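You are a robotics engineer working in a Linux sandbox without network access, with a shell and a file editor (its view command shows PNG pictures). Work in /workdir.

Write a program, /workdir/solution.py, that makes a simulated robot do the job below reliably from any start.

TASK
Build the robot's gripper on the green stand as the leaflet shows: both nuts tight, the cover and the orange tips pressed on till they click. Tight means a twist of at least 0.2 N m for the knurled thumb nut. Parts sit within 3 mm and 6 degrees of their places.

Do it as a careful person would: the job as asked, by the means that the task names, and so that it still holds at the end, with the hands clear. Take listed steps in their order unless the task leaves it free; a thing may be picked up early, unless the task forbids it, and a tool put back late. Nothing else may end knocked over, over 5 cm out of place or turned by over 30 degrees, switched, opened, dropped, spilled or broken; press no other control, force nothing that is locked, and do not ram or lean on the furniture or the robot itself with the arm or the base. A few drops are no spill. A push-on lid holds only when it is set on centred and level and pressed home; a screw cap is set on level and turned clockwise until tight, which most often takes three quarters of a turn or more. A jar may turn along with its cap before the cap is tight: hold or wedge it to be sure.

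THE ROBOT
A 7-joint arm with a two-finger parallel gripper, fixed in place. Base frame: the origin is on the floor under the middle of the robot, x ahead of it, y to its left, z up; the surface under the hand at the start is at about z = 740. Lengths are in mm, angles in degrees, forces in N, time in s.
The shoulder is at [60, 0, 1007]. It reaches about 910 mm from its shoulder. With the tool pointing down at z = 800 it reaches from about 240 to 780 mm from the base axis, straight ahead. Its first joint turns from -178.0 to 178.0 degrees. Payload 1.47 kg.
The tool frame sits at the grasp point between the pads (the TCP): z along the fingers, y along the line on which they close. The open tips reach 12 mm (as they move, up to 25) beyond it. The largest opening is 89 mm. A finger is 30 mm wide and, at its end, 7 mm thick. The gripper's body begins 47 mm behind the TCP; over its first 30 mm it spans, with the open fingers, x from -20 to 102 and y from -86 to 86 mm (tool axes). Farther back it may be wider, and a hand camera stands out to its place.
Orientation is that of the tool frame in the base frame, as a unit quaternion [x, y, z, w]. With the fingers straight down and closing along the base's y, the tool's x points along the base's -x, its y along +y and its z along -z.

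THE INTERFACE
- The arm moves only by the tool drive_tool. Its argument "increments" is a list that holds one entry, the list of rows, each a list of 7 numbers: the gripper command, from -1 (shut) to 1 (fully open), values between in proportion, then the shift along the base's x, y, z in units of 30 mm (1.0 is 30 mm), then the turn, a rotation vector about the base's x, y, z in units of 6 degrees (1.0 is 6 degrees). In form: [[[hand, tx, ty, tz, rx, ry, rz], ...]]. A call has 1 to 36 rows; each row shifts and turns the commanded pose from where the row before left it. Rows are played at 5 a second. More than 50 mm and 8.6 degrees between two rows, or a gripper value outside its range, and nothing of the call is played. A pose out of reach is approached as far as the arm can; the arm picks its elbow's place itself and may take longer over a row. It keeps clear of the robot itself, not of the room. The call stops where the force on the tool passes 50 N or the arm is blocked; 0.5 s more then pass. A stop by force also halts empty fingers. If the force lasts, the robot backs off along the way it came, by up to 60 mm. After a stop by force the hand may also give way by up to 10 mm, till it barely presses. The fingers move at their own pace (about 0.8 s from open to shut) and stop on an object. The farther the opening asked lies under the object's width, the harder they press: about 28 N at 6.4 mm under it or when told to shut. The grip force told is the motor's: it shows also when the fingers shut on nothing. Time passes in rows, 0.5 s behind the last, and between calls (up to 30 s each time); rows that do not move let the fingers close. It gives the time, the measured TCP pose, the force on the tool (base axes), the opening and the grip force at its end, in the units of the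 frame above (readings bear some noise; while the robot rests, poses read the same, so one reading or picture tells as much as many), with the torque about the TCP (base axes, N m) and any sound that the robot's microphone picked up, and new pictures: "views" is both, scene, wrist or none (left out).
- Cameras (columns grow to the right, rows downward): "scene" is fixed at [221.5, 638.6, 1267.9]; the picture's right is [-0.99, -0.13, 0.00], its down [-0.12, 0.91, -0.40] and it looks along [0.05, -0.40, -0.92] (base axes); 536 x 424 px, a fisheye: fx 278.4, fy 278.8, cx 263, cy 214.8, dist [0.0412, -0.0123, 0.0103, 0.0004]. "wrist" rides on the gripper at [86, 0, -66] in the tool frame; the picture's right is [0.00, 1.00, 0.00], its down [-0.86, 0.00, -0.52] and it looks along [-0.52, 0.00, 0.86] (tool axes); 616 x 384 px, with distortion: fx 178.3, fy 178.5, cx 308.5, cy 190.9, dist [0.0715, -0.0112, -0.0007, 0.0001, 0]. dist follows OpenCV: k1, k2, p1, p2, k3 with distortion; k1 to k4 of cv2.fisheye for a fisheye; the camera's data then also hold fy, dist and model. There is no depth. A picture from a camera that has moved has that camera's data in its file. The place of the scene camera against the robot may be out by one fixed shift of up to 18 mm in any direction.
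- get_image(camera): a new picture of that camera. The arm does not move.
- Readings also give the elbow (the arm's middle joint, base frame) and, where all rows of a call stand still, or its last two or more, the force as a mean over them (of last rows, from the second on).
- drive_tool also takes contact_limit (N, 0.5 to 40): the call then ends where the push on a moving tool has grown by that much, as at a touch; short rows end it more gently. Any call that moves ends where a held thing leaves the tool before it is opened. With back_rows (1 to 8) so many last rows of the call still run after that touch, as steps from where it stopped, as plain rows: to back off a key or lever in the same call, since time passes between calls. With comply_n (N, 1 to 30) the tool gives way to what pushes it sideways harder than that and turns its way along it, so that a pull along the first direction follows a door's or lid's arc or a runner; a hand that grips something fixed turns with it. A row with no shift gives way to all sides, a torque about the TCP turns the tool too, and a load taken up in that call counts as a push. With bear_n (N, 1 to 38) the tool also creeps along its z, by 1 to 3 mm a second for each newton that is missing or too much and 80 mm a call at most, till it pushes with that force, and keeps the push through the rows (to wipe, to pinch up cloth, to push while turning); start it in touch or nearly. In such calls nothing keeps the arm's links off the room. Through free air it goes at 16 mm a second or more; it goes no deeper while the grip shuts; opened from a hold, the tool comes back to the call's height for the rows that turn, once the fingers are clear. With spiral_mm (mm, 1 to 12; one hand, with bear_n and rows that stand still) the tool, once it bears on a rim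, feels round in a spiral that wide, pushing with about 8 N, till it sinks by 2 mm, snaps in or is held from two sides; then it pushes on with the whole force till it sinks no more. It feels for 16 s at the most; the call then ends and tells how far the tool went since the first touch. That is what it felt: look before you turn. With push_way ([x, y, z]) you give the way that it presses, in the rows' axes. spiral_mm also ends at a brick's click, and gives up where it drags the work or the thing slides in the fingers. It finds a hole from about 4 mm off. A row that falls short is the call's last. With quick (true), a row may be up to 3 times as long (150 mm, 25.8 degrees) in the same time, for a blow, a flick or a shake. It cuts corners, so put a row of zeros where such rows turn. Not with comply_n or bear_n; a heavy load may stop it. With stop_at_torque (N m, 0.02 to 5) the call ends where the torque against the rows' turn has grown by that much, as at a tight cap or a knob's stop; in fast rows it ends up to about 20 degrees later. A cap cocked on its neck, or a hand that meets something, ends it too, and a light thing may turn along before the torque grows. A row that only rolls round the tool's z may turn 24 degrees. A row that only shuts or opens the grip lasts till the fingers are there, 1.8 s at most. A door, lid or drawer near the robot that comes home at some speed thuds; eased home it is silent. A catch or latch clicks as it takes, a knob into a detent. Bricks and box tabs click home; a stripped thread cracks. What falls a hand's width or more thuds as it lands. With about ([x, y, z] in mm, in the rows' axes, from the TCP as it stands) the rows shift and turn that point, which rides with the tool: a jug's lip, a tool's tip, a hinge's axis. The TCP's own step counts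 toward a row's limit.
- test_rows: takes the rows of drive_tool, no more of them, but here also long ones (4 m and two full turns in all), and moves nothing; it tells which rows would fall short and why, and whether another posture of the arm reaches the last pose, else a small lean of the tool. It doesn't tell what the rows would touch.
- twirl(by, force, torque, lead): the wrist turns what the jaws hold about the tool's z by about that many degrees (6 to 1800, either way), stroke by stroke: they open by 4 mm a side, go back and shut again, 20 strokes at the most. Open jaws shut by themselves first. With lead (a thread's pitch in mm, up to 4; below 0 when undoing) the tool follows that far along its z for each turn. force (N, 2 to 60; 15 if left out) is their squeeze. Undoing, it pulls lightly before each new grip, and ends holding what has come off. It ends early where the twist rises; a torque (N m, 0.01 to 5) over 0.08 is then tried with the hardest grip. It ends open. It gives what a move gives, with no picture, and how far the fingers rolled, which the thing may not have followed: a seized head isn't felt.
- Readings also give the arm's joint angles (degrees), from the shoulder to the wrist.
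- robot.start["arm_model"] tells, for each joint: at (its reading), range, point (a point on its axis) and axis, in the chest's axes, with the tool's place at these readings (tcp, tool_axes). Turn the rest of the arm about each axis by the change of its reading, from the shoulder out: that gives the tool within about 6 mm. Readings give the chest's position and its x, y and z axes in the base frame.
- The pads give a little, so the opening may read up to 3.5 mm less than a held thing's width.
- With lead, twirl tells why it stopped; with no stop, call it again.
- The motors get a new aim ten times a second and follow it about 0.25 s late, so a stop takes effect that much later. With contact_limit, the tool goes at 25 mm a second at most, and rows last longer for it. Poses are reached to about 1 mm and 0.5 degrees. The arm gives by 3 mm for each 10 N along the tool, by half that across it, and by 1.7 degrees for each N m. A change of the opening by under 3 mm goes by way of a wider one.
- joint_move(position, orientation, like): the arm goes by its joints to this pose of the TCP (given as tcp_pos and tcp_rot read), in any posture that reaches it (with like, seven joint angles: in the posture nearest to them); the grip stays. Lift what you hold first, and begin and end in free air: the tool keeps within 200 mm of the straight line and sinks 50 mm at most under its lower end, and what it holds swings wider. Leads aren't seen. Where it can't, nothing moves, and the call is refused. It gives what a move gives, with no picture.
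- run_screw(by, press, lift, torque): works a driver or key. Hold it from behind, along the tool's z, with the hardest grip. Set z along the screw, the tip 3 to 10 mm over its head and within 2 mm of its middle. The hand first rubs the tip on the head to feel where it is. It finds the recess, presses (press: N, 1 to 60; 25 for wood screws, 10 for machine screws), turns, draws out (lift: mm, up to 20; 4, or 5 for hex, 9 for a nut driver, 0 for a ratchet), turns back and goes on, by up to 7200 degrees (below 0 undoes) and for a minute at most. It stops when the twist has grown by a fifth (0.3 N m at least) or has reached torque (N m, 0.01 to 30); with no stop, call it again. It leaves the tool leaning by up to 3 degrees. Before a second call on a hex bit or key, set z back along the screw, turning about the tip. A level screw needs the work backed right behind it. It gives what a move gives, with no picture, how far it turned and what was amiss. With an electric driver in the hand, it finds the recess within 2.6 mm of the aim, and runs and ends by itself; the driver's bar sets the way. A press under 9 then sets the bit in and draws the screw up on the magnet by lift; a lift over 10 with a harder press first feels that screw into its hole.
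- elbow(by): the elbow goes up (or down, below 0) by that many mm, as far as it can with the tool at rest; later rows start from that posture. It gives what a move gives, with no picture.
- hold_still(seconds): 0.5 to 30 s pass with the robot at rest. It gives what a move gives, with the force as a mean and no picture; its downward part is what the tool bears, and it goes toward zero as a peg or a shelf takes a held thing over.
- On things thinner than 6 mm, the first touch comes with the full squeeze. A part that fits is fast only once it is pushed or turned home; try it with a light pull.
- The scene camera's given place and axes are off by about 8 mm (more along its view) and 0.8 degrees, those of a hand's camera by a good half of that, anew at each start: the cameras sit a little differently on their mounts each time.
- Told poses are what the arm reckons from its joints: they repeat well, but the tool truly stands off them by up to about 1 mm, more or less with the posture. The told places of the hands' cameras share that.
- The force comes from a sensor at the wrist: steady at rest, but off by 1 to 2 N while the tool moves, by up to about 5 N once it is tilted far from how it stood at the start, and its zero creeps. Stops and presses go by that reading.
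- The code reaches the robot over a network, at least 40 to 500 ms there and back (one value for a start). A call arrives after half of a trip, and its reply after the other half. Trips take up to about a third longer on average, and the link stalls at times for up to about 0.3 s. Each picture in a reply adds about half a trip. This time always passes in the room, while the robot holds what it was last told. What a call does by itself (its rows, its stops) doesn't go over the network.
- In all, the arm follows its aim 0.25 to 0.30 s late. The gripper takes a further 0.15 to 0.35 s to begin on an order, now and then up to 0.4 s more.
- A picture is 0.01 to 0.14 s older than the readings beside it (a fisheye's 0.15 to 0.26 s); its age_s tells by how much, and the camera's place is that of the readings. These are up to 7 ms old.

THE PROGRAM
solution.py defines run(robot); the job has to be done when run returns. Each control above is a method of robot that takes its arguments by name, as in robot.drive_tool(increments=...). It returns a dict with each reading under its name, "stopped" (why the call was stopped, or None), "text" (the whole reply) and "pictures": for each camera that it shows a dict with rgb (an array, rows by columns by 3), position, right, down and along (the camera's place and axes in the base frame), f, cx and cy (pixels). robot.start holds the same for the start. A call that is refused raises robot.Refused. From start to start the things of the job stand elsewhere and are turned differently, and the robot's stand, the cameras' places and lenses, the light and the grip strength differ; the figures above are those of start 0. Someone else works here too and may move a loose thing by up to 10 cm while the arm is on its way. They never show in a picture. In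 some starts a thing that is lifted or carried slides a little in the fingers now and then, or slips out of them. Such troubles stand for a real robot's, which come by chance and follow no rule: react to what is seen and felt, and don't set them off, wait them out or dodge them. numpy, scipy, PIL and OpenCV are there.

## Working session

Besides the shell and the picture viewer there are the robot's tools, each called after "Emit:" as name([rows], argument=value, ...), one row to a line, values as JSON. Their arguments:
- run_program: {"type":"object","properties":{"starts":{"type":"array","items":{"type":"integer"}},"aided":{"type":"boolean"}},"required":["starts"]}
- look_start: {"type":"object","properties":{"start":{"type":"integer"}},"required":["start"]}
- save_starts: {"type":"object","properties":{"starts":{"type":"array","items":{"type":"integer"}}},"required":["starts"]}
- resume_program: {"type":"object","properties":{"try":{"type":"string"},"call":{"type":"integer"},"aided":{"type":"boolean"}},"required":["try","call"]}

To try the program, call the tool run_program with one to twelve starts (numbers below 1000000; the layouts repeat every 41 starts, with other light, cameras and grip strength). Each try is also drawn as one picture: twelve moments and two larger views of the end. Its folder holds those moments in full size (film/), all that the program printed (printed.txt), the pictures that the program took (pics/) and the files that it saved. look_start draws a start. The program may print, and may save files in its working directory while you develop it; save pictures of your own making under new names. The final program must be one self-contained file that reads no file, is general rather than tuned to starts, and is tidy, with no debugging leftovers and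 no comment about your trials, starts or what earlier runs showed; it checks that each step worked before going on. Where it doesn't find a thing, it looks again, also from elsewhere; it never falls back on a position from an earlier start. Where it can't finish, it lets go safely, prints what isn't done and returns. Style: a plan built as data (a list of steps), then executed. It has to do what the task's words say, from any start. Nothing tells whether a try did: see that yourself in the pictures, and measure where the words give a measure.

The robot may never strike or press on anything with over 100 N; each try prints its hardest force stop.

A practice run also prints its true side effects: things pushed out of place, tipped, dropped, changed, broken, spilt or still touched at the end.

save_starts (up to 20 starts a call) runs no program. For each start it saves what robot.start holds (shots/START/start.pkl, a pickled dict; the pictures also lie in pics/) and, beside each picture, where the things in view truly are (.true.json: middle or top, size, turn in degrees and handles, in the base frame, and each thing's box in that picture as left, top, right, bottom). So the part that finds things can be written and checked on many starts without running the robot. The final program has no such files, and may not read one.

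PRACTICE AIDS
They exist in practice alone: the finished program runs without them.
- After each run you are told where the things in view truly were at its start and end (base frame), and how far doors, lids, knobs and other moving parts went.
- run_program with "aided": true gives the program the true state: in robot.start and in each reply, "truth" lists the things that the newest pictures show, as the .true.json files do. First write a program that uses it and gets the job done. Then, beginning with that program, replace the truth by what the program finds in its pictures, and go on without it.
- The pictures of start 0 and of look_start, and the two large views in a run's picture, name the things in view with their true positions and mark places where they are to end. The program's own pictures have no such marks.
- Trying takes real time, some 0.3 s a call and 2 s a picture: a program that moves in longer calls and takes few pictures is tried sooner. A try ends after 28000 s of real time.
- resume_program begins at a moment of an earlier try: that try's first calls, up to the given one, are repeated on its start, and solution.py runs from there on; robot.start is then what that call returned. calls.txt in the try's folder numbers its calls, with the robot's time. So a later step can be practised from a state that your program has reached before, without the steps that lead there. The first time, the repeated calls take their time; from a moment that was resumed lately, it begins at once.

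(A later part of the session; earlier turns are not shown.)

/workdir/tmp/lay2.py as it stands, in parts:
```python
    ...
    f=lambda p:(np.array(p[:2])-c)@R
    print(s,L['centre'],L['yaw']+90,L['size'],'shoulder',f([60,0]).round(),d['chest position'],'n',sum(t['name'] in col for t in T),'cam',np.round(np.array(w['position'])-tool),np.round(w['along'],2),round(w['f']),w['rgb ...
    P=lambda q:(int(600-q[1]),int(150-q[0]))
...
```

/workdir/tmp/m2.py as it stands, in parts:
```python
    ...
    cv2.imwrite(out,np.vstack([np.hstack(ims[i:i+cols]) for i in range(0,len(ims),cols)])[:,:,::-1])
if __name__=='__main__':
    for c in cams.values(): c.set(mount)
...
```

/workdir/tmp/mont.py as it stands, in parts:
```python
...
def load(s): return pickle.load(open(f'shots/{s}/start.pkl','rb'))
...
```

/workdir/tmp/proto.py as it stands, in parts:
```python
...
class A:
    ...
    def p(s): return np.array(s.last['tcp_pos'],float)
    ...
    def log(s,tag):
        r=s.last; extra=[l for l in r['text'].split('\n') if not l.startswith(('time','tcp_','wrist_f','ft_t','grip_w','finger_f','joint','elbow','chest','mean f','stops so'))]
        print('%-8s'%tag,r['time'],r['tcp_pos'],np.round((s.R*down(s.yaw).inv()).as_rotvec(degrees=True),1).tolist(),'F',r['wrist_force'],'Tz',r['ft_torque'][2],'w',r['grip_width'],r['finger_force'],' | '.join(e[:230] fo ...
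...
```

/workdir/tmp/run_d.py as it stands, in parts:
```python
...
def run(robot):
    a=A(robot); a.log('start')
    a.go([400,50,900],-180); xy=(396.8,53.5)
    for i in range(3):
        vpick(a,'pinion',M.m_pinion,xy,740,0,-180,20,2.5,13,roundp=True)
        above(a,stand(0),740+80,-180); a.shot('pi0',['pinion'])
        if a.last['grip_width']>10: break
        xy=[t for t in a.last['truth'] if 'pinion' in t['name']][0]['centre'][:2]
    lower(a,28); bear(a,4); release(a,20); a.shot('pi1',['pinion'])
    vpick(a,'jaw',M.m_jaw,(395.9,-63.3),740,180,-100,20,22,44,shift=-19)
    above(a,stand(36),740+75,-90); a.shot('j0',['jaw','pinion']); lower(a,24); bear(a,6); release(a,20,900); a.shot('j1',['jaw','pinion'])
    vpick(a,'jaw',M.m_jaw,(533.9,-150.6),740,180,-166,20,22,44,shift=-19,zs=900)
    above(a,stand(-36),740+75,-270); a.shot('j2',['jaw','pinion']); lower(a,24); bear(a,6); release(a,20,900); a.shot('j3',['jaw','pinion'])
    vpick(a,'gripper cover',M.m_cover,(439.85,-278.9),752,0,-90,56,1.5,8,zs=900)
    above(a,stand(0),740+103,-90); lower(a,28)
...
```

View /workdir/tmp/lay.png

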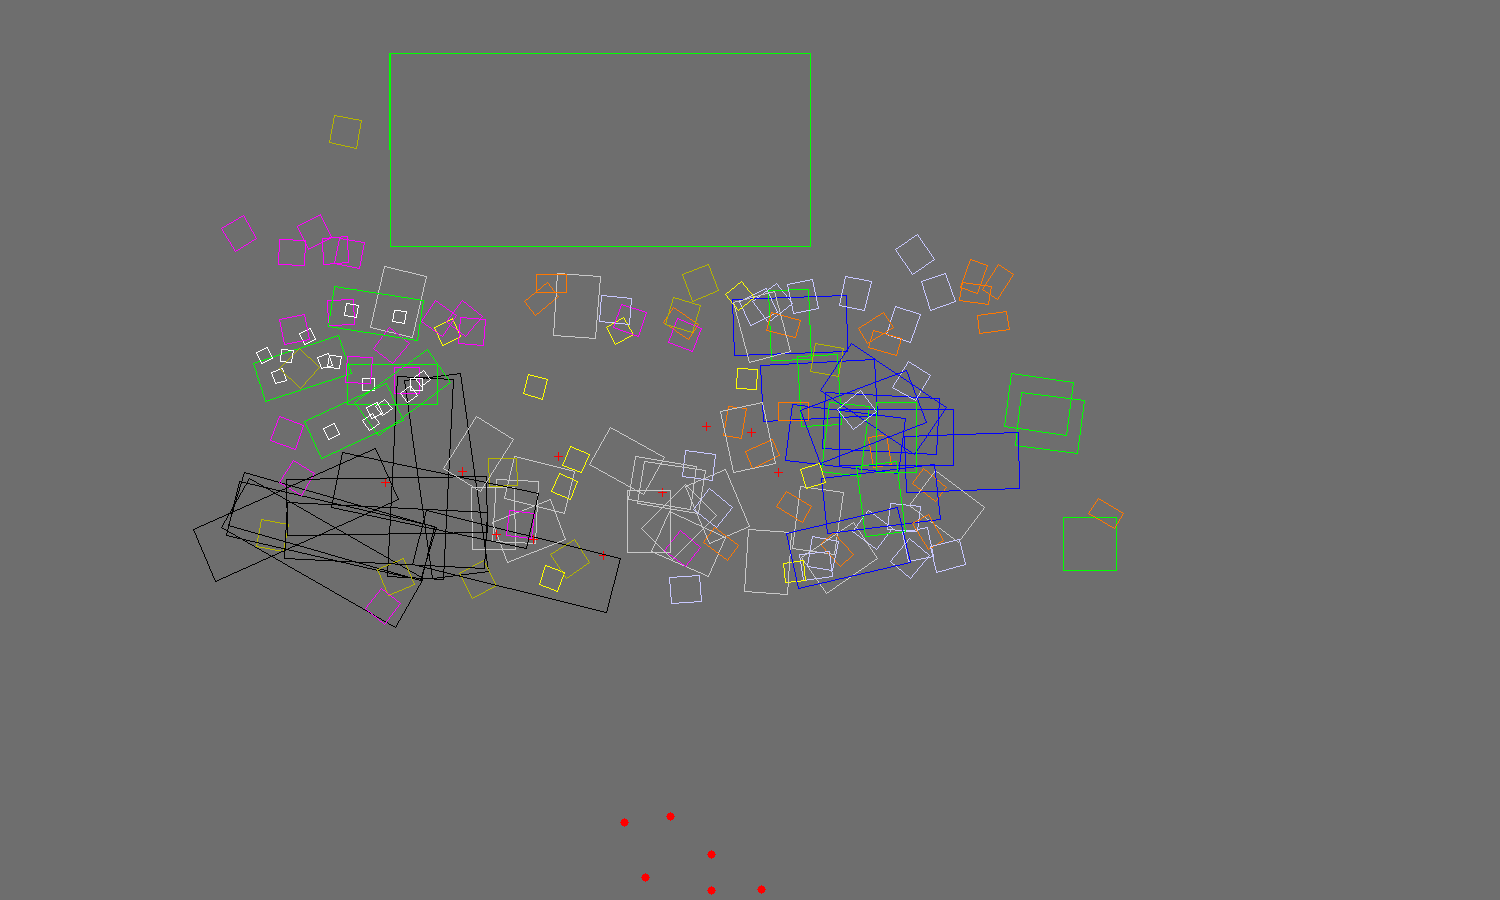

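```bash
mkdir -p /workdir/dev && cd /workdir/dev && cat > a_geom.py <<'EOF'
import cv2
import numpy as np
from scipy import ndimage
from scipy.spatial import ConvexHull
from scipy.spatial.transform import Rotation

TABLE = 740.0
UP = np.array([0.0, 0.0, 1.0])


# ---------------------------------------------------------------- poses (4 x 4 matrices, mm and degrees)

def pose(at=(0, 0, 0), turn=(0, 0, 0)):
    """The pose at a point, turned by a rotation vector."""
    matrix = np.eye(4)
    matrix[:3, :3] = cv2.Rodrigues(np.radians(np.asarray(turn, float)))[0]
    matrix[:3, 3] = at
    return matrix


def level(x=0.0, y=0.0, z=0.0, yaw=0.0):
    return pose((x, y, z), (0, 0, yaw))


def inverse(matrix):
    return np.linalg.inv(matrix)


def carried(matrix, points):
    return points @ matrix[:3, :3].T + matrix[:3, 3]


def turn_of(matrix):
    return Rotation.from_matrix(matrix[:3, :3]).as_rotvec(degrees=True)


def bearing(vector):
    return np.degrees(np.arctan2(vector[1], vector[0]))


def heading(angle):
    return np.array([np.cos(np.radians(angle)), np.sin(np.radians(angle)), 0.0])


def wrapped(angle):
    return (angle + 180) % 360 - 180


def norm(vectors):
    return np.linalg.norm(vectors, axis=-1)


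def angle_between(a, b):
    return np.degrees(np.arccos(np.clip(a @ b, -1, 1)))
EOF
cat > b_shapes.py <<'EOF'
from a_geom import *
# ---------------------------------------------------------------- shapes

def span(x0, x1, y0, y1):
    return np.array([[x0, y0], [x1, y0], [x1, y1], [x0, y1]], float)


def oblong(length, width, x=0.0):
    return span(x - length / 2, x + length / 2, -width / 2, width / 2)


def disc(radius, x=0.0, y=0.0, corners=24):
    angles = np.arange(corners) * 2 * np.pi / corners
    return np.column_stack([x + radius * np.cos(angles), y + radius * np.sin(angles)])


def at_height(outline, z):
    return np.column_stack([outline, np.full(len(outline), float(z))])


class Shape:
    """A rigid thing as sample points on its edges and as convex solids, with the origin in the middle of its foot."""

    def __init__(self, step=2.5):
        self.step = step
        self.samples = np.zeros((0, 9))     # point, tangent, and the wall's normal for a round wall's outline
        self.solids = []
        self.planes = []

    def line(self, a, b, wall=(0, 0, 0)):
        a, b = np.asarray(a, float), np.asarray(b, float)
        count = max(1, round(norm(b - a) / self.step))
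        points = a + np.outer((np.arange(count) + 0.5) / count, b - a)
        rest = np.tile([*(b - a) / count, *wall], (count, 1))
        self.samples = np.vstack([self.samples, np.hstack([points, rest])])
        return self

    def loop(self, outline, z):
        corners = at_height(outline, z)
        for a, b in zip(corners, np.roll(corners, -1, 0)):
            self.line(a, b)
        return self

    def circle(self, radius, z, x=0.0, y=0.0):
        count = max(12, round(2 * np.pi * radius / self.step))
        ring = disc(1, corners=count)
        tangents = at_height(ring[:, ::-1] * [-1, 1] * 2 * np.pi * radius / count, 0)
        rows = np.hstack([at_height(ring * radius + [x, y], z), tangents, 0 * tangents])
        self.samples = np.vstack([self.samples, rows])
        return self

    def solid(self, outline, z0, z1, top=None):
        corners = np.vstack([at_height(outline, z0), at_height(outline if top is None else top, z1)])
        self.solids.append(corners)
        self.planes.append(np.unique(ConvexHull(corners).equations.round(5), axis=0))
        return self

    def uprights(self, outline, z0, z1, top=None):
        for a, b in zip(at_height(outline, z0), at_height(outline if top is None else top, z1)):
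            self.line(a, b)
        return self

    def block(self, outline, z0, z1):
        return self.loop(outline, z0).loop(outline, z1).uprights(outline, z0, z1).solid(outline, z0, z1)

    def barrel(self, radius, z0, z1, x=0.0, y=0.0):
        for u, v in disc(1, corners=48):
            self.line((x + radius * u, y + radius * v, z0), (x + radius * u, y + radius * v, z1), (u, v, 0))
        return self.solid(disc(radius, x, y, 16), z0, z1)

    def cylinder(self, radius, z0, z1):
        return self.barrel(radius, z0, z1).circle(radius, z0).circle(radius, z1)

    def finish(self):
        self.points, self.tangents, self.walls = np.hsplit(self.samples, 3)
        self.corners = np.vstack(self.solids)
        low, high = self.corners.min(0), self.corners.max(0)
        self.middle = (low + high) / 2
        self.radius = norm(self.corners - self.middle).max()
        cloud = np.random.default_rng(0).uniform(low, high, (600, 3))
        inside = np.any([(cloud @ p[:, :3].T + p[:, 3] < 0).all(1) for p in self.planes], axis=0)
        self.filling = cloud[inside][:60]
        return self

    def hides(self, points, eye):
        """Which points lie behind this shape as seen from the eye, all in the shape's frame."""
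        hidden = np.zeros(len(points), bool)
        for planes in self.planes:
            out = points @ planes[:, :3].T + planes[:, 3] + 0.4
            rate = (eye - points) @ planes[:, :3].T
            crossing = -out / np.where(rate == 0, 1e-9, rate)
            hidden |= np.where(rate < 0, crossing, 0).max(1).clip(0) < np.where(rate >= 0, crossing, 1).min(1)
        return hidden

    def shown(self, eye):
        """Indices of the edge samples that an eye in the shape's frame sees."""
        sight = (eye - self.points)[:, :2]
        index = np.flatnonzero(np.abs((sight * self.walls[:, :2]).sum(1)) <= 0.066 * norm(sight))
        return index[~self.hides(self.points[index], eye)]


def stand_shape():
    shape = Shape(4).block(oblong(249, 99), 0, 15).block(oblong(204.4, 60.3), 15, 29.8).circle(14.2, 29.8)
    for side in (-1, 1):
        shape.circle(6.3, 29.8, 36 * side).barrel(3.8, 29.8, 47, 85 * side)
    return shape.finish()


def dowel_shape():
    return Shape(2).barrel(6, 1.5, 32.5).circle(4.6, 0).circle(4.6, 34).solid(disc(4.6, corners=8), 0, 34).finish()


def ring_shape():
    return Shape().cylinder(14, 0.6, 27).circle(9, 0).circle(9, 28).solid(disc(13), 0, 28).finish()


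def housing_shape():
    body, pocket = oblong(114, 56), oblong(104, 44)
    shape = Shape(3.5).loop(body, 0).loop(body, 40).uprights(body, 0, 40).solid(body, 0, 26)
    shape.loop(pocket, 40).loop(pocket, 26).barrel(4, 26, 46).circle(3.5, 46.5)
    for side in (-1, 1):
        shape.solid(span(-57, 57, 22 * side, 28 * side), 0, 40).solid(span(52 * side, 57 * side, -28, 28), 0, 40)
        shape.block(span(57 * side, 100 * side, -16, 16), 0, 10).circle(4.7, 10, 85 * side)
    return shape.finish()


def nut_shape():
    return Shape().cylinder(12.75, 16, 36).barrel(7.8, 0, 16).circle(7.8, 0).circle(4, 0).finish()


def pinion_shape():
    return Shape(2).cylinder(9.5, 0, 13).circle(4.1, 0).circle(4.1, 13).finish()


def jaw_shape():
    foot = np.array([[50, -21.3], [50, -10.3], [12, -10.3], [12, 21.3], [-12, 21.3], [-12, -21.3]])
    post, cap = oblong(16, 20), oblong(13, 17)
    shape = Shape().loop(foot, 0).loop(foot, 13).uprights(foot, 0, 13)
    shape.solid(span(-12, 50, -21.3, -10.3), 0, 13).solid(oblong(24, 42.6), 0, 13)
    return shape.block(post, 13, 42).loop(cap, 43.5).solid(post, 42, 43.5, cap).finish()


def cover_shape():
    shape = Shape(3.5).block(oblong(114, 56), 0, 8)
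    for z in (0, 8):
        shape.loop(oblong(25.2, 21.2, -36), z).loop(oblong(25.2, 21.2, 36), z).circle(4.5, z)
    return shape.finish()


def finger_shape():
    foot, neck, tenon, cap = oblong(26, 30), span(-3, 13, -15, 15), oblong(8, 20, 6), oblong(5.6, 17.6, 6)
    shape = Shape().loop(foot, 0).loop(oblong(17.5, 21.5), 0).uprights(foot, 0, 26).solid(foot, 0, 26)
    shape.line((-13, -15, 26), (-13, 15, 26)).uprights(foot, 26, 47, neck).loop(neck, 47).solid(foot, 26, 47, neck)
    return shape.block(tenon, 47, 60.8).loop(cap, 62).solid(tenon, 60.8, 62, cap).finish()


def tip_shape():
    return Shape().block(oblong(18, 30), 0, 22).loop(oblong(9, 21), 0).finish()


def holder_shape():
    return Shape(3.5).block(oblong(90, 40), 0, 17).circle(6.3, 17, -24).circle(6.3, 17, 24).finish()


def leaflet_shape():
    shape = Shape(8).solid(span(-210, 210, 0, 193), 0, 265, span(-210, 210, 190, 193))
    corners = [(-210, 0, 0), (210, 0, 0), (210, 190, 265), (-210, 190, 265)]
    for a, b in zip(corners, corners[1:] + corners[:1]):
        shape.line(a, b)
    return shape.finish()
EOF
cat > /workdir/tmp/chroma.py <<'EOF'
import pickle,cv2,numpy as np
ims=[]
for s in (0,1,2,3,8,10,13,14,23,24,29,33):
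    rgb=pickle.load(open(f'/workdir/shots/{s}/start.pkl','rb'))['pictures']['wrist']['rgb'].astype(np.float32)
    L=np.log(cv2.GaussianBlur(rgb,(0,0),1)+6); a=L[...,0]-L[...,1]; b=L[...,1]-L[...,2]; ok=L[...,1]>3.5
    H,_,_=np.histogram2d(b[ok],a[ok],bins=200,range=[[-0.8,1.2],[-0.8,1.2]])
    im=cv2.applyColorMap((np.log1p(H)*28).clip(0,255).astype(np.uint8)[::-1],cv2.COLORMAP_TURBO); im=cv2.resize(im,(400,400),interpolation=0)
    cv2.line(im,(160,0),(160,399),(255,255,255)); cv2.line(im,(0,240),(399,240),(255,255,255)); cv2.putText(im,str(s),(5,20),0,0.7,(255,255,255),2); ims.append(im)
cv2.imwrite('/workdir/tmp/a.png',np.vstack([np.hstack(ims[i:i+4]) for i in range(0,12,4)]))
EOF
python /workdir/tmp/chroma.py
```

```text
(no output)
```

View /workdir/tmp/a.png

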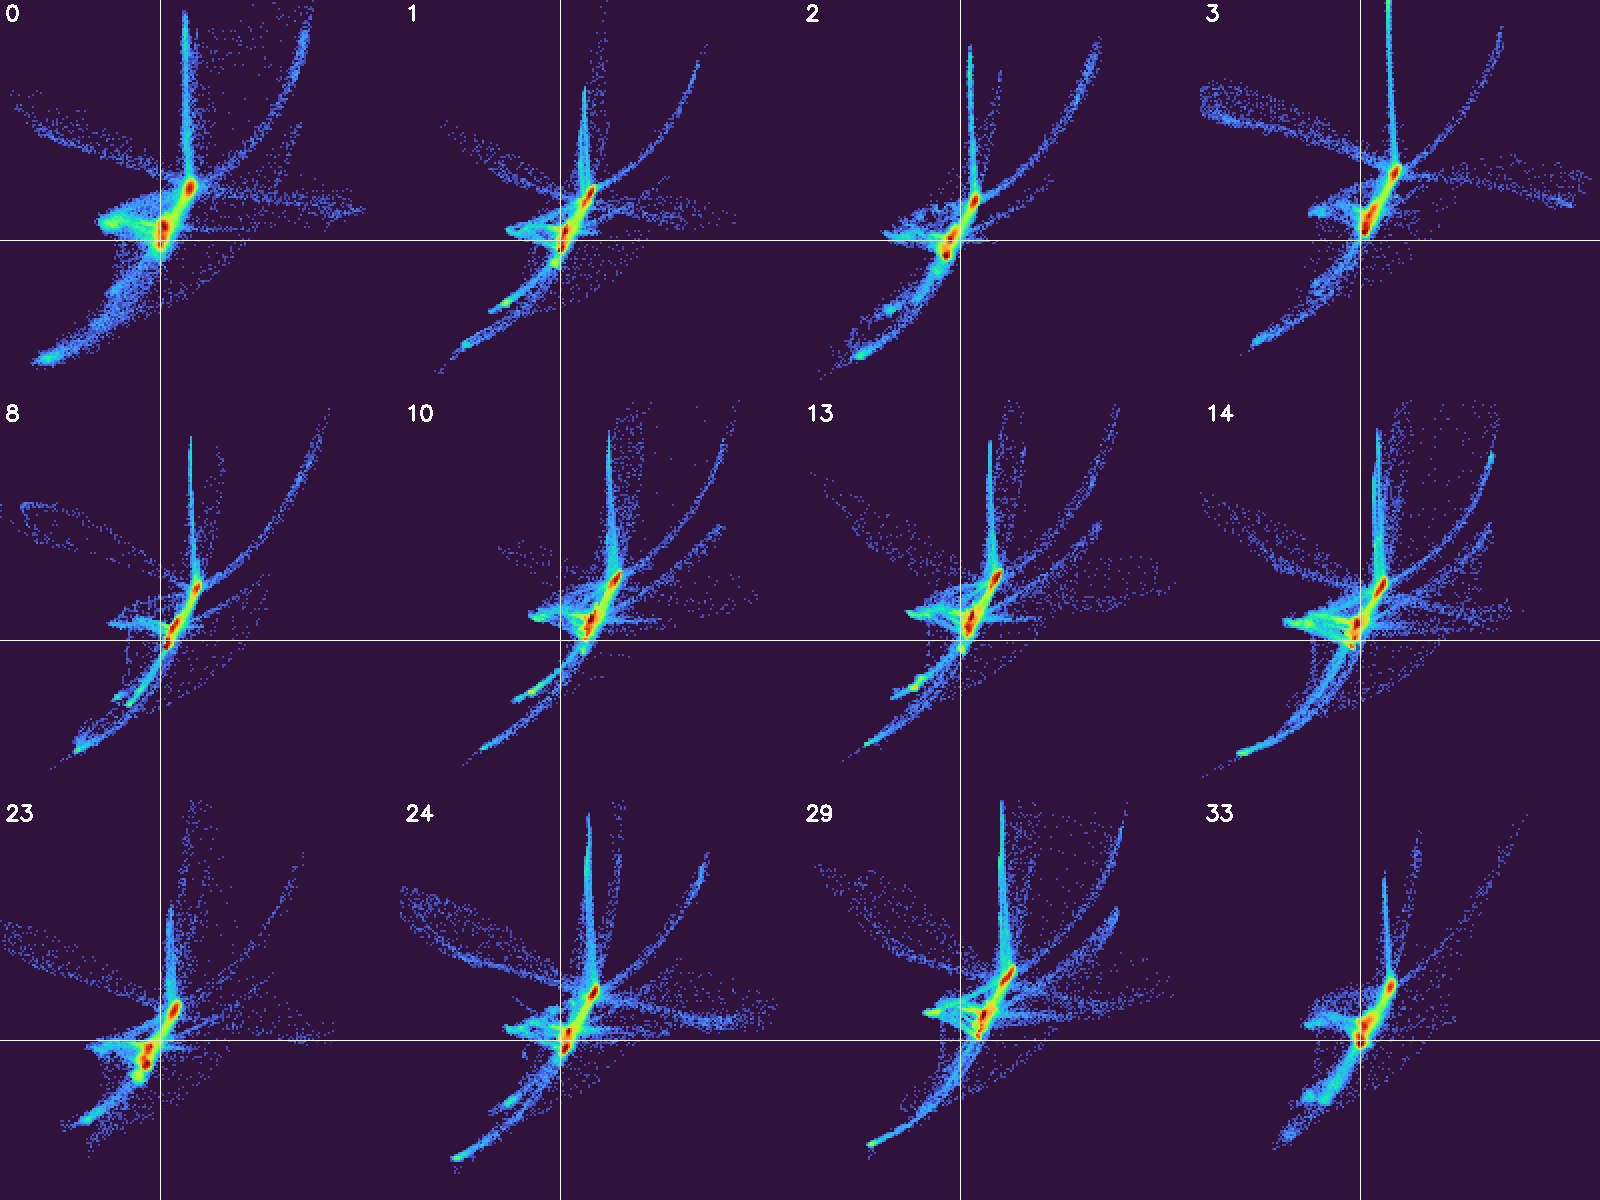

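```bash
cd /workdir/dev && cat > c_hand.py <<'EOF'
from b_shapes import *
# ---------------------------------------------------------------- the hand

def tip_reach(opening):
    """How far the fingertips stand beyond the TCP: the fingers swing on 55 mm links."""
    return np.sqrt(55 ** 2 - (opening / 2 - 9) ** 2) - 30.04


def finger_solids(opening):
    """Convex hulls of the pads and their linkages, in the tool frame."""
    end, inner = tip_reach(opening), opening / 2
    levels = [(0, 15, 0, 7), (33, 16, 0, 14), (48, 19, 0, 27), (70, 20, -2, 38)]
    solids = []
    for side in (-1, 1):
        rings = [at_height(span(-x, x, side * (inner + near), side * (inner + far)), end - back)
                 for back, x, near, far in levels]
        solids += [np.vstack(pair) for pair in zip(rings, rings[1:])]
        solids.append(np.vstack([rings[-1], at_height(span(-20, 20, 0, side * 50), -95)]))
    return solids
EOF
cat > d_view.py <<'EOF'
from c_hand import *
# ---------------------------------------------------------------- pictures

def chroma(rgb):
    logs = np.log(cv2.GaussianBlur(rgb.astype(np.float32), (0, 0), 1.0) + 6)
    return logs[..., 0] - logs[..., 1], logs[..., 1] - logs[..., 2], logs[..., 1]


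def wood_colour(rgb):
    """The warmest of the picture's frequent colours: the bench top, to which all colours are referred."""
    red, yellow, light = chroma(rgb)
    counts = np.histogram2d(red[light > 3.5], yellow[light > 3.5], 200, [[-0.8, 1.2]] * 2)[0]
    counts = cv2.GaussianBlur(counts, (0, 0), 1.2)
    peaks = np.argwhere((counts == ndimage.maximum_filter(counts, 9)) & (counts > 0.04 * counts.max()))
    return peaks[peaks.sum(1).argmax()] * 0.01 - 0.795


class Camera:
    """What all wrist pictures share: the correction of the camera's told place, and the colour of the wood."""

    def __init__(self, picture):
        self.mount = np.eye(4)
        self.calibrated = False
        self.wood = wood_colour(picture["rgb"])


class View:
    """A wrist picture with its maps of edges and colours."""
    BINS = 12

    def __init__(self, reading, camera):
        picture = reading["pictures"]["wrist"]
        self.camera = camera
        self.rgb = picture["rgb"]
        self.size = np.array(self.rgb.shape[1::-1])
        self.focal = np.array([picture["f"], picture["fy"]])
        self.centre = np.array([picture["cx"], picture["cy"]])
        self.distortion = picture["dist"][:2]
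        self.told = pose(picture["position"])
        axes = np.array([picture["right"], picture["down"], picture["along"]]).T
        self.told[:3, :3] = Rotation.from_matrix(axes).as_matrix()
        self.tool = pose(reading["tcp_pos"], Rotation.from_quat(reading["tcp_rot"]).as_rotvec(degrees=True))
        self.opening = reading["grip_width"]
        self.image = np.log(cv2.GaussianBlur(self.rgb.astype(np.float32), (0, 0), 0.7) + 25)
        self.colours = self.classify()
        self.edges = None
        self.mask_hand()

    @property
    def pose(self):
        return self.told @ self.camera.mount

    @property
    def eye(self):
        return self.pose[:3, 3]

    def project(self, points, camera_pose=None):
        camera_pose = self.pose if camera_pose is None else camera_pose
        local = (points - camera_pose[:3, 3]) @ camera_pose[:3, :3]
        flat = local[..., :2] / np.maximum(local[..., 2:], 1.0)
        r2 = np.minimum((flat ** 2).sum(-1, keepdims=True), 4.5)
        return flat * (1 + self.distortion[0] * r2 + self.distortion[1] * r2 ** 2) * self.focal + self.centre

    def classify(self):
        red, yellow, light = chroma(self.rgb)
        red, yellow = red - self.camera.wood[0], yellow - self.camera.wood[1]
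        wood = np.hypot(red, yellow) < 0.075
        neutral = (yellow < -0.1) & (yellow > -0.45) & (np.abs(red - 0.55 * yellow) < 0.1)
        usual = np.median(light[wood]) if wood.any() else light.mean()
        return {"wood": wood,
                "grey": neutral,
                "black": (yellow < -0.1) & (red > -0.3) & (light < usual - 0.5),
                "green": (red < -0.27) & (yellow > -0.3) & (yellow < 0.02),
                "blue": (yellow < -0.42) & (red < -0.25),
                "brass": (yellow > 0.2) & (red > -0.04) & (red < 0.2),
                "orange": (red > 0.22) & (yellow > 0.05)}

    def mask_hand(self):
        covered = np.zeros(self.rgb.shape[:2], np.uint8)
        for solid in finger_solids(self.opening):
            pixels = self.project(carried(self.tool, solid)).clip(-2000, 2000).astype(np.int32)
            cv2.fillConvexPoly(covered, cv2.convexHull(pixels), 1)
        rim = 5 if self.camera.calibrated else 41
        covered = cv2.dilate(covered, np.ones((rim, rim), np.uint8))
        covered[int(0.87 * self.size[1]):] = covered[:4] = covered[:, :4] = covered[:, -4:] = 1
        self.open = covered == 0

    def cells(self, pixels):
        """Row and column indices for pixel positions; those outside fall on the masked border."""
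        cells = (pixels + 0.5).clip(0, self.size - 1).astype(np.intp)
        return cells[..., 1], cells[..., 0]

    def edge_maps(self):
        """For each direction of an edge, how clearly one runs at or next to each pixel: -127 (none) to 127."""
        if self.edges is None:
            gx, gy = (cv2.Sobel(self.image, cv2.CV_32F, *order) / 8 for order in ((1, 0), (0, 1)))
            xx, xy, yy = (cv2.GaussianBlur(p.sum(2), (0, 0), 0.7) for p in (gx * gx, gx * gy, gy * gy))
            maps = []
            for angle in np.arange(self.BINS) * np.pi / self.BINS:
                c, s = np.cos(angle), np.sin(angle)
                across = (s * s * xx - 2 * s * c * xy + c * c * yy).clip(0)
                strength = (np.sqrt(across) - 1.5 * np.sqrt((xx + yy - across).clip(0))).clip(0)
                clear = cv2.GaussianBlur(strength / (strength + 0.035), (0, 0), 0.8)
                maps.append(np.where(self.open, (clear - 0.22) * 160, 0).astype(np.int8))
            self.edges = np.array(maps)
        return self.edges

    def outline(self, shape, where, others=()):
        """The edge samples of a shape that this picture shows: their indices, pixels and pixel tangents."""
        index = shape.shown(carried(inverse(where), self.eye))
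        points = carried(where, shape.points[index])
        for other in others:
            back = inverse(other.pose)
            free = ~other.shape.hides(carried(back, points), carried(back, self.eye))
            index, points = index[free], points[free]
        pixels = self.project(points)
        return index, pixels, self.project(points + shape.tangents[index] @ where[:3, :3].T) - pixels

    def match(self, shape, where, reach, others=()):
        """The picture's edges within reach of the shape's: sample indices, edge pixels, normals and weights."""
        index, pixels, tangents = self.outline(shape, where, others)
        keep = self.open[self.cells(pixels)] & (norm(tangents) > 0.25)
        index, pixels, tangents = index[keep], pixels[keep], tangents[keep]
        if len(index) < 3:
            return None
        lengths = norm(tangents)
        tangents = tangents / lengths[:, None]
        normals = tangents[:, ::-1] * [1, -1]
        steps = np.arange(-reach - 1.5, reach + 1.6, 0.5)
        lines = (pixels[:, None] + normals[:, None] * steps[:, None]).astype(np.float32)
        profile = sum(cv2.remap(self.image, lines + np.float32(k * tangents[:, None]), None, cv2.INTER_CUBIC,
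                                borderMode=cv2.BORDER_REPLICATE) for k in (-1, 0, 1)) / 3
        slope = norm(profile[:, 2:] - profile[:, :-2])
        inner, steps = slope[:, 1:-1], steps[2:-2]
        peaks = (inner >= slope[:, 2:]) & (inner > slope[:, :-2])
        merit = peaks * np.sqrt(inner) * np.exp(-(steps / reach) ** 2)
        best, rows = merit.argmax(1), np.arange(len(index))
        before, peak, after = (slope[rows, best + k] for k in range(3))
        shift = steps[best] + 0.25 * (before - after) / np.minimum(before - 2 * peak + after, -1e-9)
        weights = ((peak - 0.02) / 0.08).clip(0, 1) * (merit.max(1) > 0)
        shift = np.where(weights > 0, shift, 0)
        return Match(self, shape.points[index], pixels + normals * shift[:, None], normals, weights, lengths, shift)


class Match:
    """Edge samples of a shape paired with the edges found for them in one picture."""

    def __init__(self, view, points, pixels, normals, weights, lengths, shift):
        self.view, self.points, self.pixels, self.normals = view, points, pixels, normals
        self.weights, self.lengths, self.shift = weights, lengths, shift

    def misses(self, where, mount):
        seen = self.view.project(carried(where, self.points), self.view.told @ mount)
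        return ((seen - self.pixels) * self.normals).sum(1) * self.weights


# ---------------------------------------------------------------- fitting shapes to pictures

SLIDE, FLAT, FREE = (0, 1), (0, 1, 5), (0, 1, 2, 3, 4, 5)


def nudged(where, pivot, change, axes=np.eye(4)):
    """A pose shifted and turned about a pivot by six numbers, given in some axes."""
    about = axes.copy()
    about[:3, 3] = pivot
    return about @ pose(change[:3], change[3:]) @ inverse(about) @ where


def settle(misses, count, scale, stiffness=0.05):
    """Robust Gauss-Newton steps from zero on a function that gives misses in pixels."""
    values = np.zeros(count)
    for _ in range(3):
        now = misses(values)
        slopes = np.column_stack([(misses(values + step) - now) * 100 for step in 0.01 * np.eye(count)])
        weighted = slopes.T / (1 + (now / scale) ** 2)
        values -= np.linalg.solve(weighted @ slopes + stiffness * np.eye(count), weighted @ now + stiffness * values)
    return values


def refine(shape, where, views, freedom=FLAT, reaches=(4, 3, 2, 2), others=(), axes=np.eye(4)):
    """The pose near a given one at which the shape's edges lie on those of the pictures."""
    spread = np.eye(6)[list(freedom)]
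    for reach in reaches:
        matches = [m for m in (view.match(shape, where, reach, others) for view in views) if m]
        if not matches:
            break
        pivot = carried(where, shape.middle * [freedom == FREE, freedom == FREE, 1])

        def misses(values):
            trial = nudged(where, pivot, values @ spread, axes)
            return np.concatenate([m.misses(trial, m.view.camera.mount) for m in matches])

        where = nudged(where, pivot, settle(misses, len(freedom), 0.25 * reach) @ spread, axes)
    return where


def support(shape, where, views, others=()):
    """The share of the shape's visible edges that the pictures confirm, and their length in pixels."""
    matches = [m for m in (view.match(shape, where, 2, others) for view in views) if m]
    length = sum(m.lengths.sum() for m in matches)
    hits = sum((m.lengths * m.weights * np.exp(-(m.shift / 0.9) ** 2)).sum() for m in matches)
    return hits / max(length, 1), length


def scan(shape, rest, views, centre, half, step, yaws):
    """The best-scoring pose of a resting shape among the given yaws and a square grid of places."""
    grid = np.arange(-half, half + 0.1, step)
    offsets = np.stack(np.meshgrid(grid, grid), -1).reshape(-1, 2).astype(np.float32)
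    best = (-np.inf, None)
    for yaw in yaws:
        where = level(*centre[:2], 0, yaw) @ rest
        scores = np.zeros(len(offsets))
        for view in views:
            index, pixels, tangents = view.outline(shape, where)
            points = carried(where, shape.points[index])
            slopes = np.stack([view.project(points + axis) - pixels for axis in np.eye(3)[:2]], 1)
            rows, columns = view.cells(pixels[:, None].astype(np.float32) + offsets @ slopes.astype(np.float32))
            bins = np.round(np.arctan2(tangents[:, 1], tangents[:, 0]) / np.pi * View.BINS).astype(int) % View.BINS
            scores += norm(tangents) @ view.edge_maps()[bins[:, None], rows, columns]
        if scores.max() > best[0]:
            best = (scores.max(), level(*offsets[scores.argmax()]) @ where)
    return best[0] / 127, best[1]
EOF
cat > t_stand.py <<'EOF'
from d_view import *
import pickle,time,sys
ST=stand_shape()
def share(view,colour,points):
    c=view.cells(view.project(points)); o=view.open[c]
    return (view.colours[colour][c]&o).sum()/max(o.sum(),1), o.mean()
def find_stand(view):
    eye=view.eye; g=np.arange(-700,701,5.); P=np.stack(np.meshgrid(g+eye[0],g+eye[1],[TABLE+15]),-1)[:,:,0]
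    c=view.cells(view.project(P)); green=(view.colours['green'][c]&view.open[c]).astype(np.float32)
    grey=(view.colours['grey'][c]&view.open[c]).astype(np.float32); wood=(view.colours['wood'][c]&view.open[c]).astype(np.float32); op=view.open[c].astype(np.float32)
    k=np.arange(-32,33)*5.; K=np.stack(np.meshgrid(k,k),-1); best=[]
    for yaw in range(0,180,4):
        q=np.abs(K@level(yaw=yaw)[:2,:2]); base=(q<[125,50]).all(-1); plate=(q<[100,28]).all(-1); halo=(q<[145,70]).all(-1)&~base
        f=lambda a,k:cv2.filter2D(a,-1,k.astype(np.float32))
        s=f(green,base&~plate)*2-f(wood,base)*2+f(wood,halo)*0.5+f(grey,plate)*0.1
        s=np.where(f(green,base)>40,s,-1e9)
        i=np.unravel_index(s.argmax(),s.shape); best.append((s.max(),yaw,P[i]))
    s,yaw,p=max(best,key=lambda b:b[0])
    sc,w=scan(ST,level(z=TABLE),[view],p,24,3,yaw+np.arange(-8,9,2))
    w=refine(ST,w,[view]); return s,sc,w
def draw(view,items,scale=1):
    im=cv2.resize(view.rgb[:,:,::-1]//np.where(view.open,1,2)[...,None].astype(np.uint8),None,fx=scale,fy=scale,interpolation=cv2.INTER_CUBIC)
    for sh,w in items:
        for u in view.outline(sh,w)[1]: cv2.circle(im,tuple(((u+.5)*scale).astype(int).clip(-999,9999).tolist()),0 if scale<2 else 1,(0,0,255),-1)
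    return im
if __name__=='__main__':
    ims=[]; out={}
    for s in range(40):
        d=pickle.load(open(f'../shots/{s}/start.pkl','rb')); t=time.time(); cam=Camera(d['pictures']['wrist']); v=View(d,cam); a,sc,w=find_stand(v); su=support(ST,w,[v]); out[s]=w
        print(s,cam.wood.round(2),round(a),round(sc),w[:2,3].round(),round(bearing(w[:,0]),1),np.round(su,2),'r',round(norm(w[:2,3]-[60,0])),round(time.time()-t,1))
        im=cv2.resize(draw(v,[(ST,w)]),(385,240),interpolation=cv2.INTER_AREA); cv2.putText(im,str(s),(4,20),0,0.6,(0,255,255),1); ims.append(im)
    cv2.imwrite('../tmp/a.png',np.vstack([np.hstack(ims[i:i+5]) for i in range(0,40,5)])); pickle.dump(out,open('../tmp/stands.pkl','wb'))
EOF
python t_stand.py
```

```text
0 [0.15 0.26] 470 673 [335. 420.] 135.8 [6.40000e-01 1.20335e+03] r 502 0.7
1 [0.16 0.24] 706 448 [334. 423.] 135.1 [5.8000e-01 8.1381e+02] r 504 0.7
2 [0.07 0.19] 290 95 [600.  99.] 90.0 [  0.72 192.77] r 549 0.7
3 [0.17 0.34] 575 302 [ 425. -406.] 44.7 [  0.85 584.95] r 545 0.6
4 [0.14 0.24] 774 686 [367. 531.] 134.9 [7.90000e-01 1.04081e+03] r 613 0.7
5 [0.18 0.24] 716 734 [372. 395.] 134.9 [6.90000e-01 1.17697e+03] r 504 0.6
6 [0.16 0.28] 778 960 [406. 426.] 135.2 [6.60000e-01 1.61028e+03] r 549 0.6
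7 [0.16 0.24] 801 669 [362. 462.] 134.6 [5.9000e-01 1.2036e+03] r 552 0.7
8 [0.18 0.26] 230 50 [641.  63.] 90.4 [  0.62 164.52] r 585 0.7
9 [0.16 0.26] 745 997 [439. 384.] 135.0 [6.500e-01 1.611e+03] r 540 0.7
10 [0.29 0.31] 680 627 [472. 430.] 134.5 [8.0000e-01 9.4784e+02] r 596 0.7
11 [0.16 0.26] 778 844 [364. 467.] 135.1 [7.00000e-01 1.35369e+03] r 558 0.7
12 [0.16 0.24] 723 753 [366. 391.] 134.6 [7.30000e-01 1.25124e+03] r 497 0.7
13 [0.18 0.32] 687 609 [296. 462.] 134.6 [7.6000e-01 9.2515e+02] r 519 0.6
14 [0.12 0.28] 746 873 [405. 428.] 134.8 [6.20000e-01 1.52659e+03] r 550 0.6
15 [0.14 0.26] 603 308 [402. 496.] 134.8 [  0.78 532.11] r 603 0.7
16 [0.16 0.24] 551 850 [329. 431.] 135.0 [7.00000e-01 1.27133e+03] r 508 0.7
17 [0.17 0.29] 718 692 [403. 359.] 134.7 [7.90000e-01 1.07163e+03] r 497 0.6
18 [0.16 0.22] 384 194 [586. 167.] 89.3 [  0.77 314.36] r 552 0.6
19 [0.16 0.24] 374 261 [498. -34.] 90.0 [  0.75 465.01] r 439 0.6
20 [0.14 0.26] 312 150 [530. 172.] 90.2 [  0.82 321.47] r 500 0.6
21 [0.12 0.19] 707 1059 [364. 542.] 134.7 [7.10000e-01 1.67284e+03] r 622 0.7
22 [0.15 0.26] 648 477 [404. 431.] 135.1 [  0.79 774.03] r 551 0.7
23 [0.07 0.15] 513 290 [406. 358.] 135.7 [  0.81 479.65] r 498 0.7
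24 [0.16 0.24] 777 515 [498.  18.] 89.8 [7.5000e-01 7.6552e+02] r 438 0.7
25 [0.14 0.29] 548 855 [325. 433.] 135.3 [6.90000e-01 1.31793e+03] r 507 0.7
26 [0.16 0.26] 380 202 [474. 423.] 133.9 [  0.68 463.9 ] r 592 0.7
27 [0.2  0.26] 354 182 [432. 536.] 134.4 [  0.73 385.26] r 652 0.6
28 [0.16 0.24] 409 200 [410. 355.] 135.2 [  0.86 355.29] r 499 0.7
29 [0.24 0.32] 608 699 [330. 431.] 134.7 [7.00000e-01 1.14457e+03] r 509 0.7
30 [0.16 0.22] 875 647 [486.  68.] 89.4 [7.80000e-01 1.03454e+03] r 432 0.7
31 [0.18 0.26] 591 739 [441. 472.] 134.8 [6.300e-01 1.177e+03] r 607 0.7
32 [0.14 0.2 ] 584 437 [328. 425.] 134.3 [  0.77 742.65] r 502 0.7
33 [0.16 0.26] 363 174 [459. 474.] 135.2 [  0.78 325.98] r 619 0.7
34 [0.16 0.26] 334 114 [489.  67.] 89.5 [  0.76 249.96] r 435 0.7
35 [0.19 0.28] 506 307 [362. 399.] 134.9 [  0.74 549.41] r 501 0.7
36 [0.16 0.26] 605 490 [297. 470.] 135.0 [6.3000e-01 8.6536e+02] r 527 0.7
37 [0.22 0.26] 442 623 [376. 540.] 134.6 [6.00000e-01 1.06728e+03] r 626 0.7
38 [0.17 0.29] 684 890 [440. 464.] 135.0 [7.40000e-01 1.37449e+03] r 600 0.7
39 [0.2  0.31] 401 163 [475. 123.] 90.1 [  0.54 434.11] r 433 0.6
```

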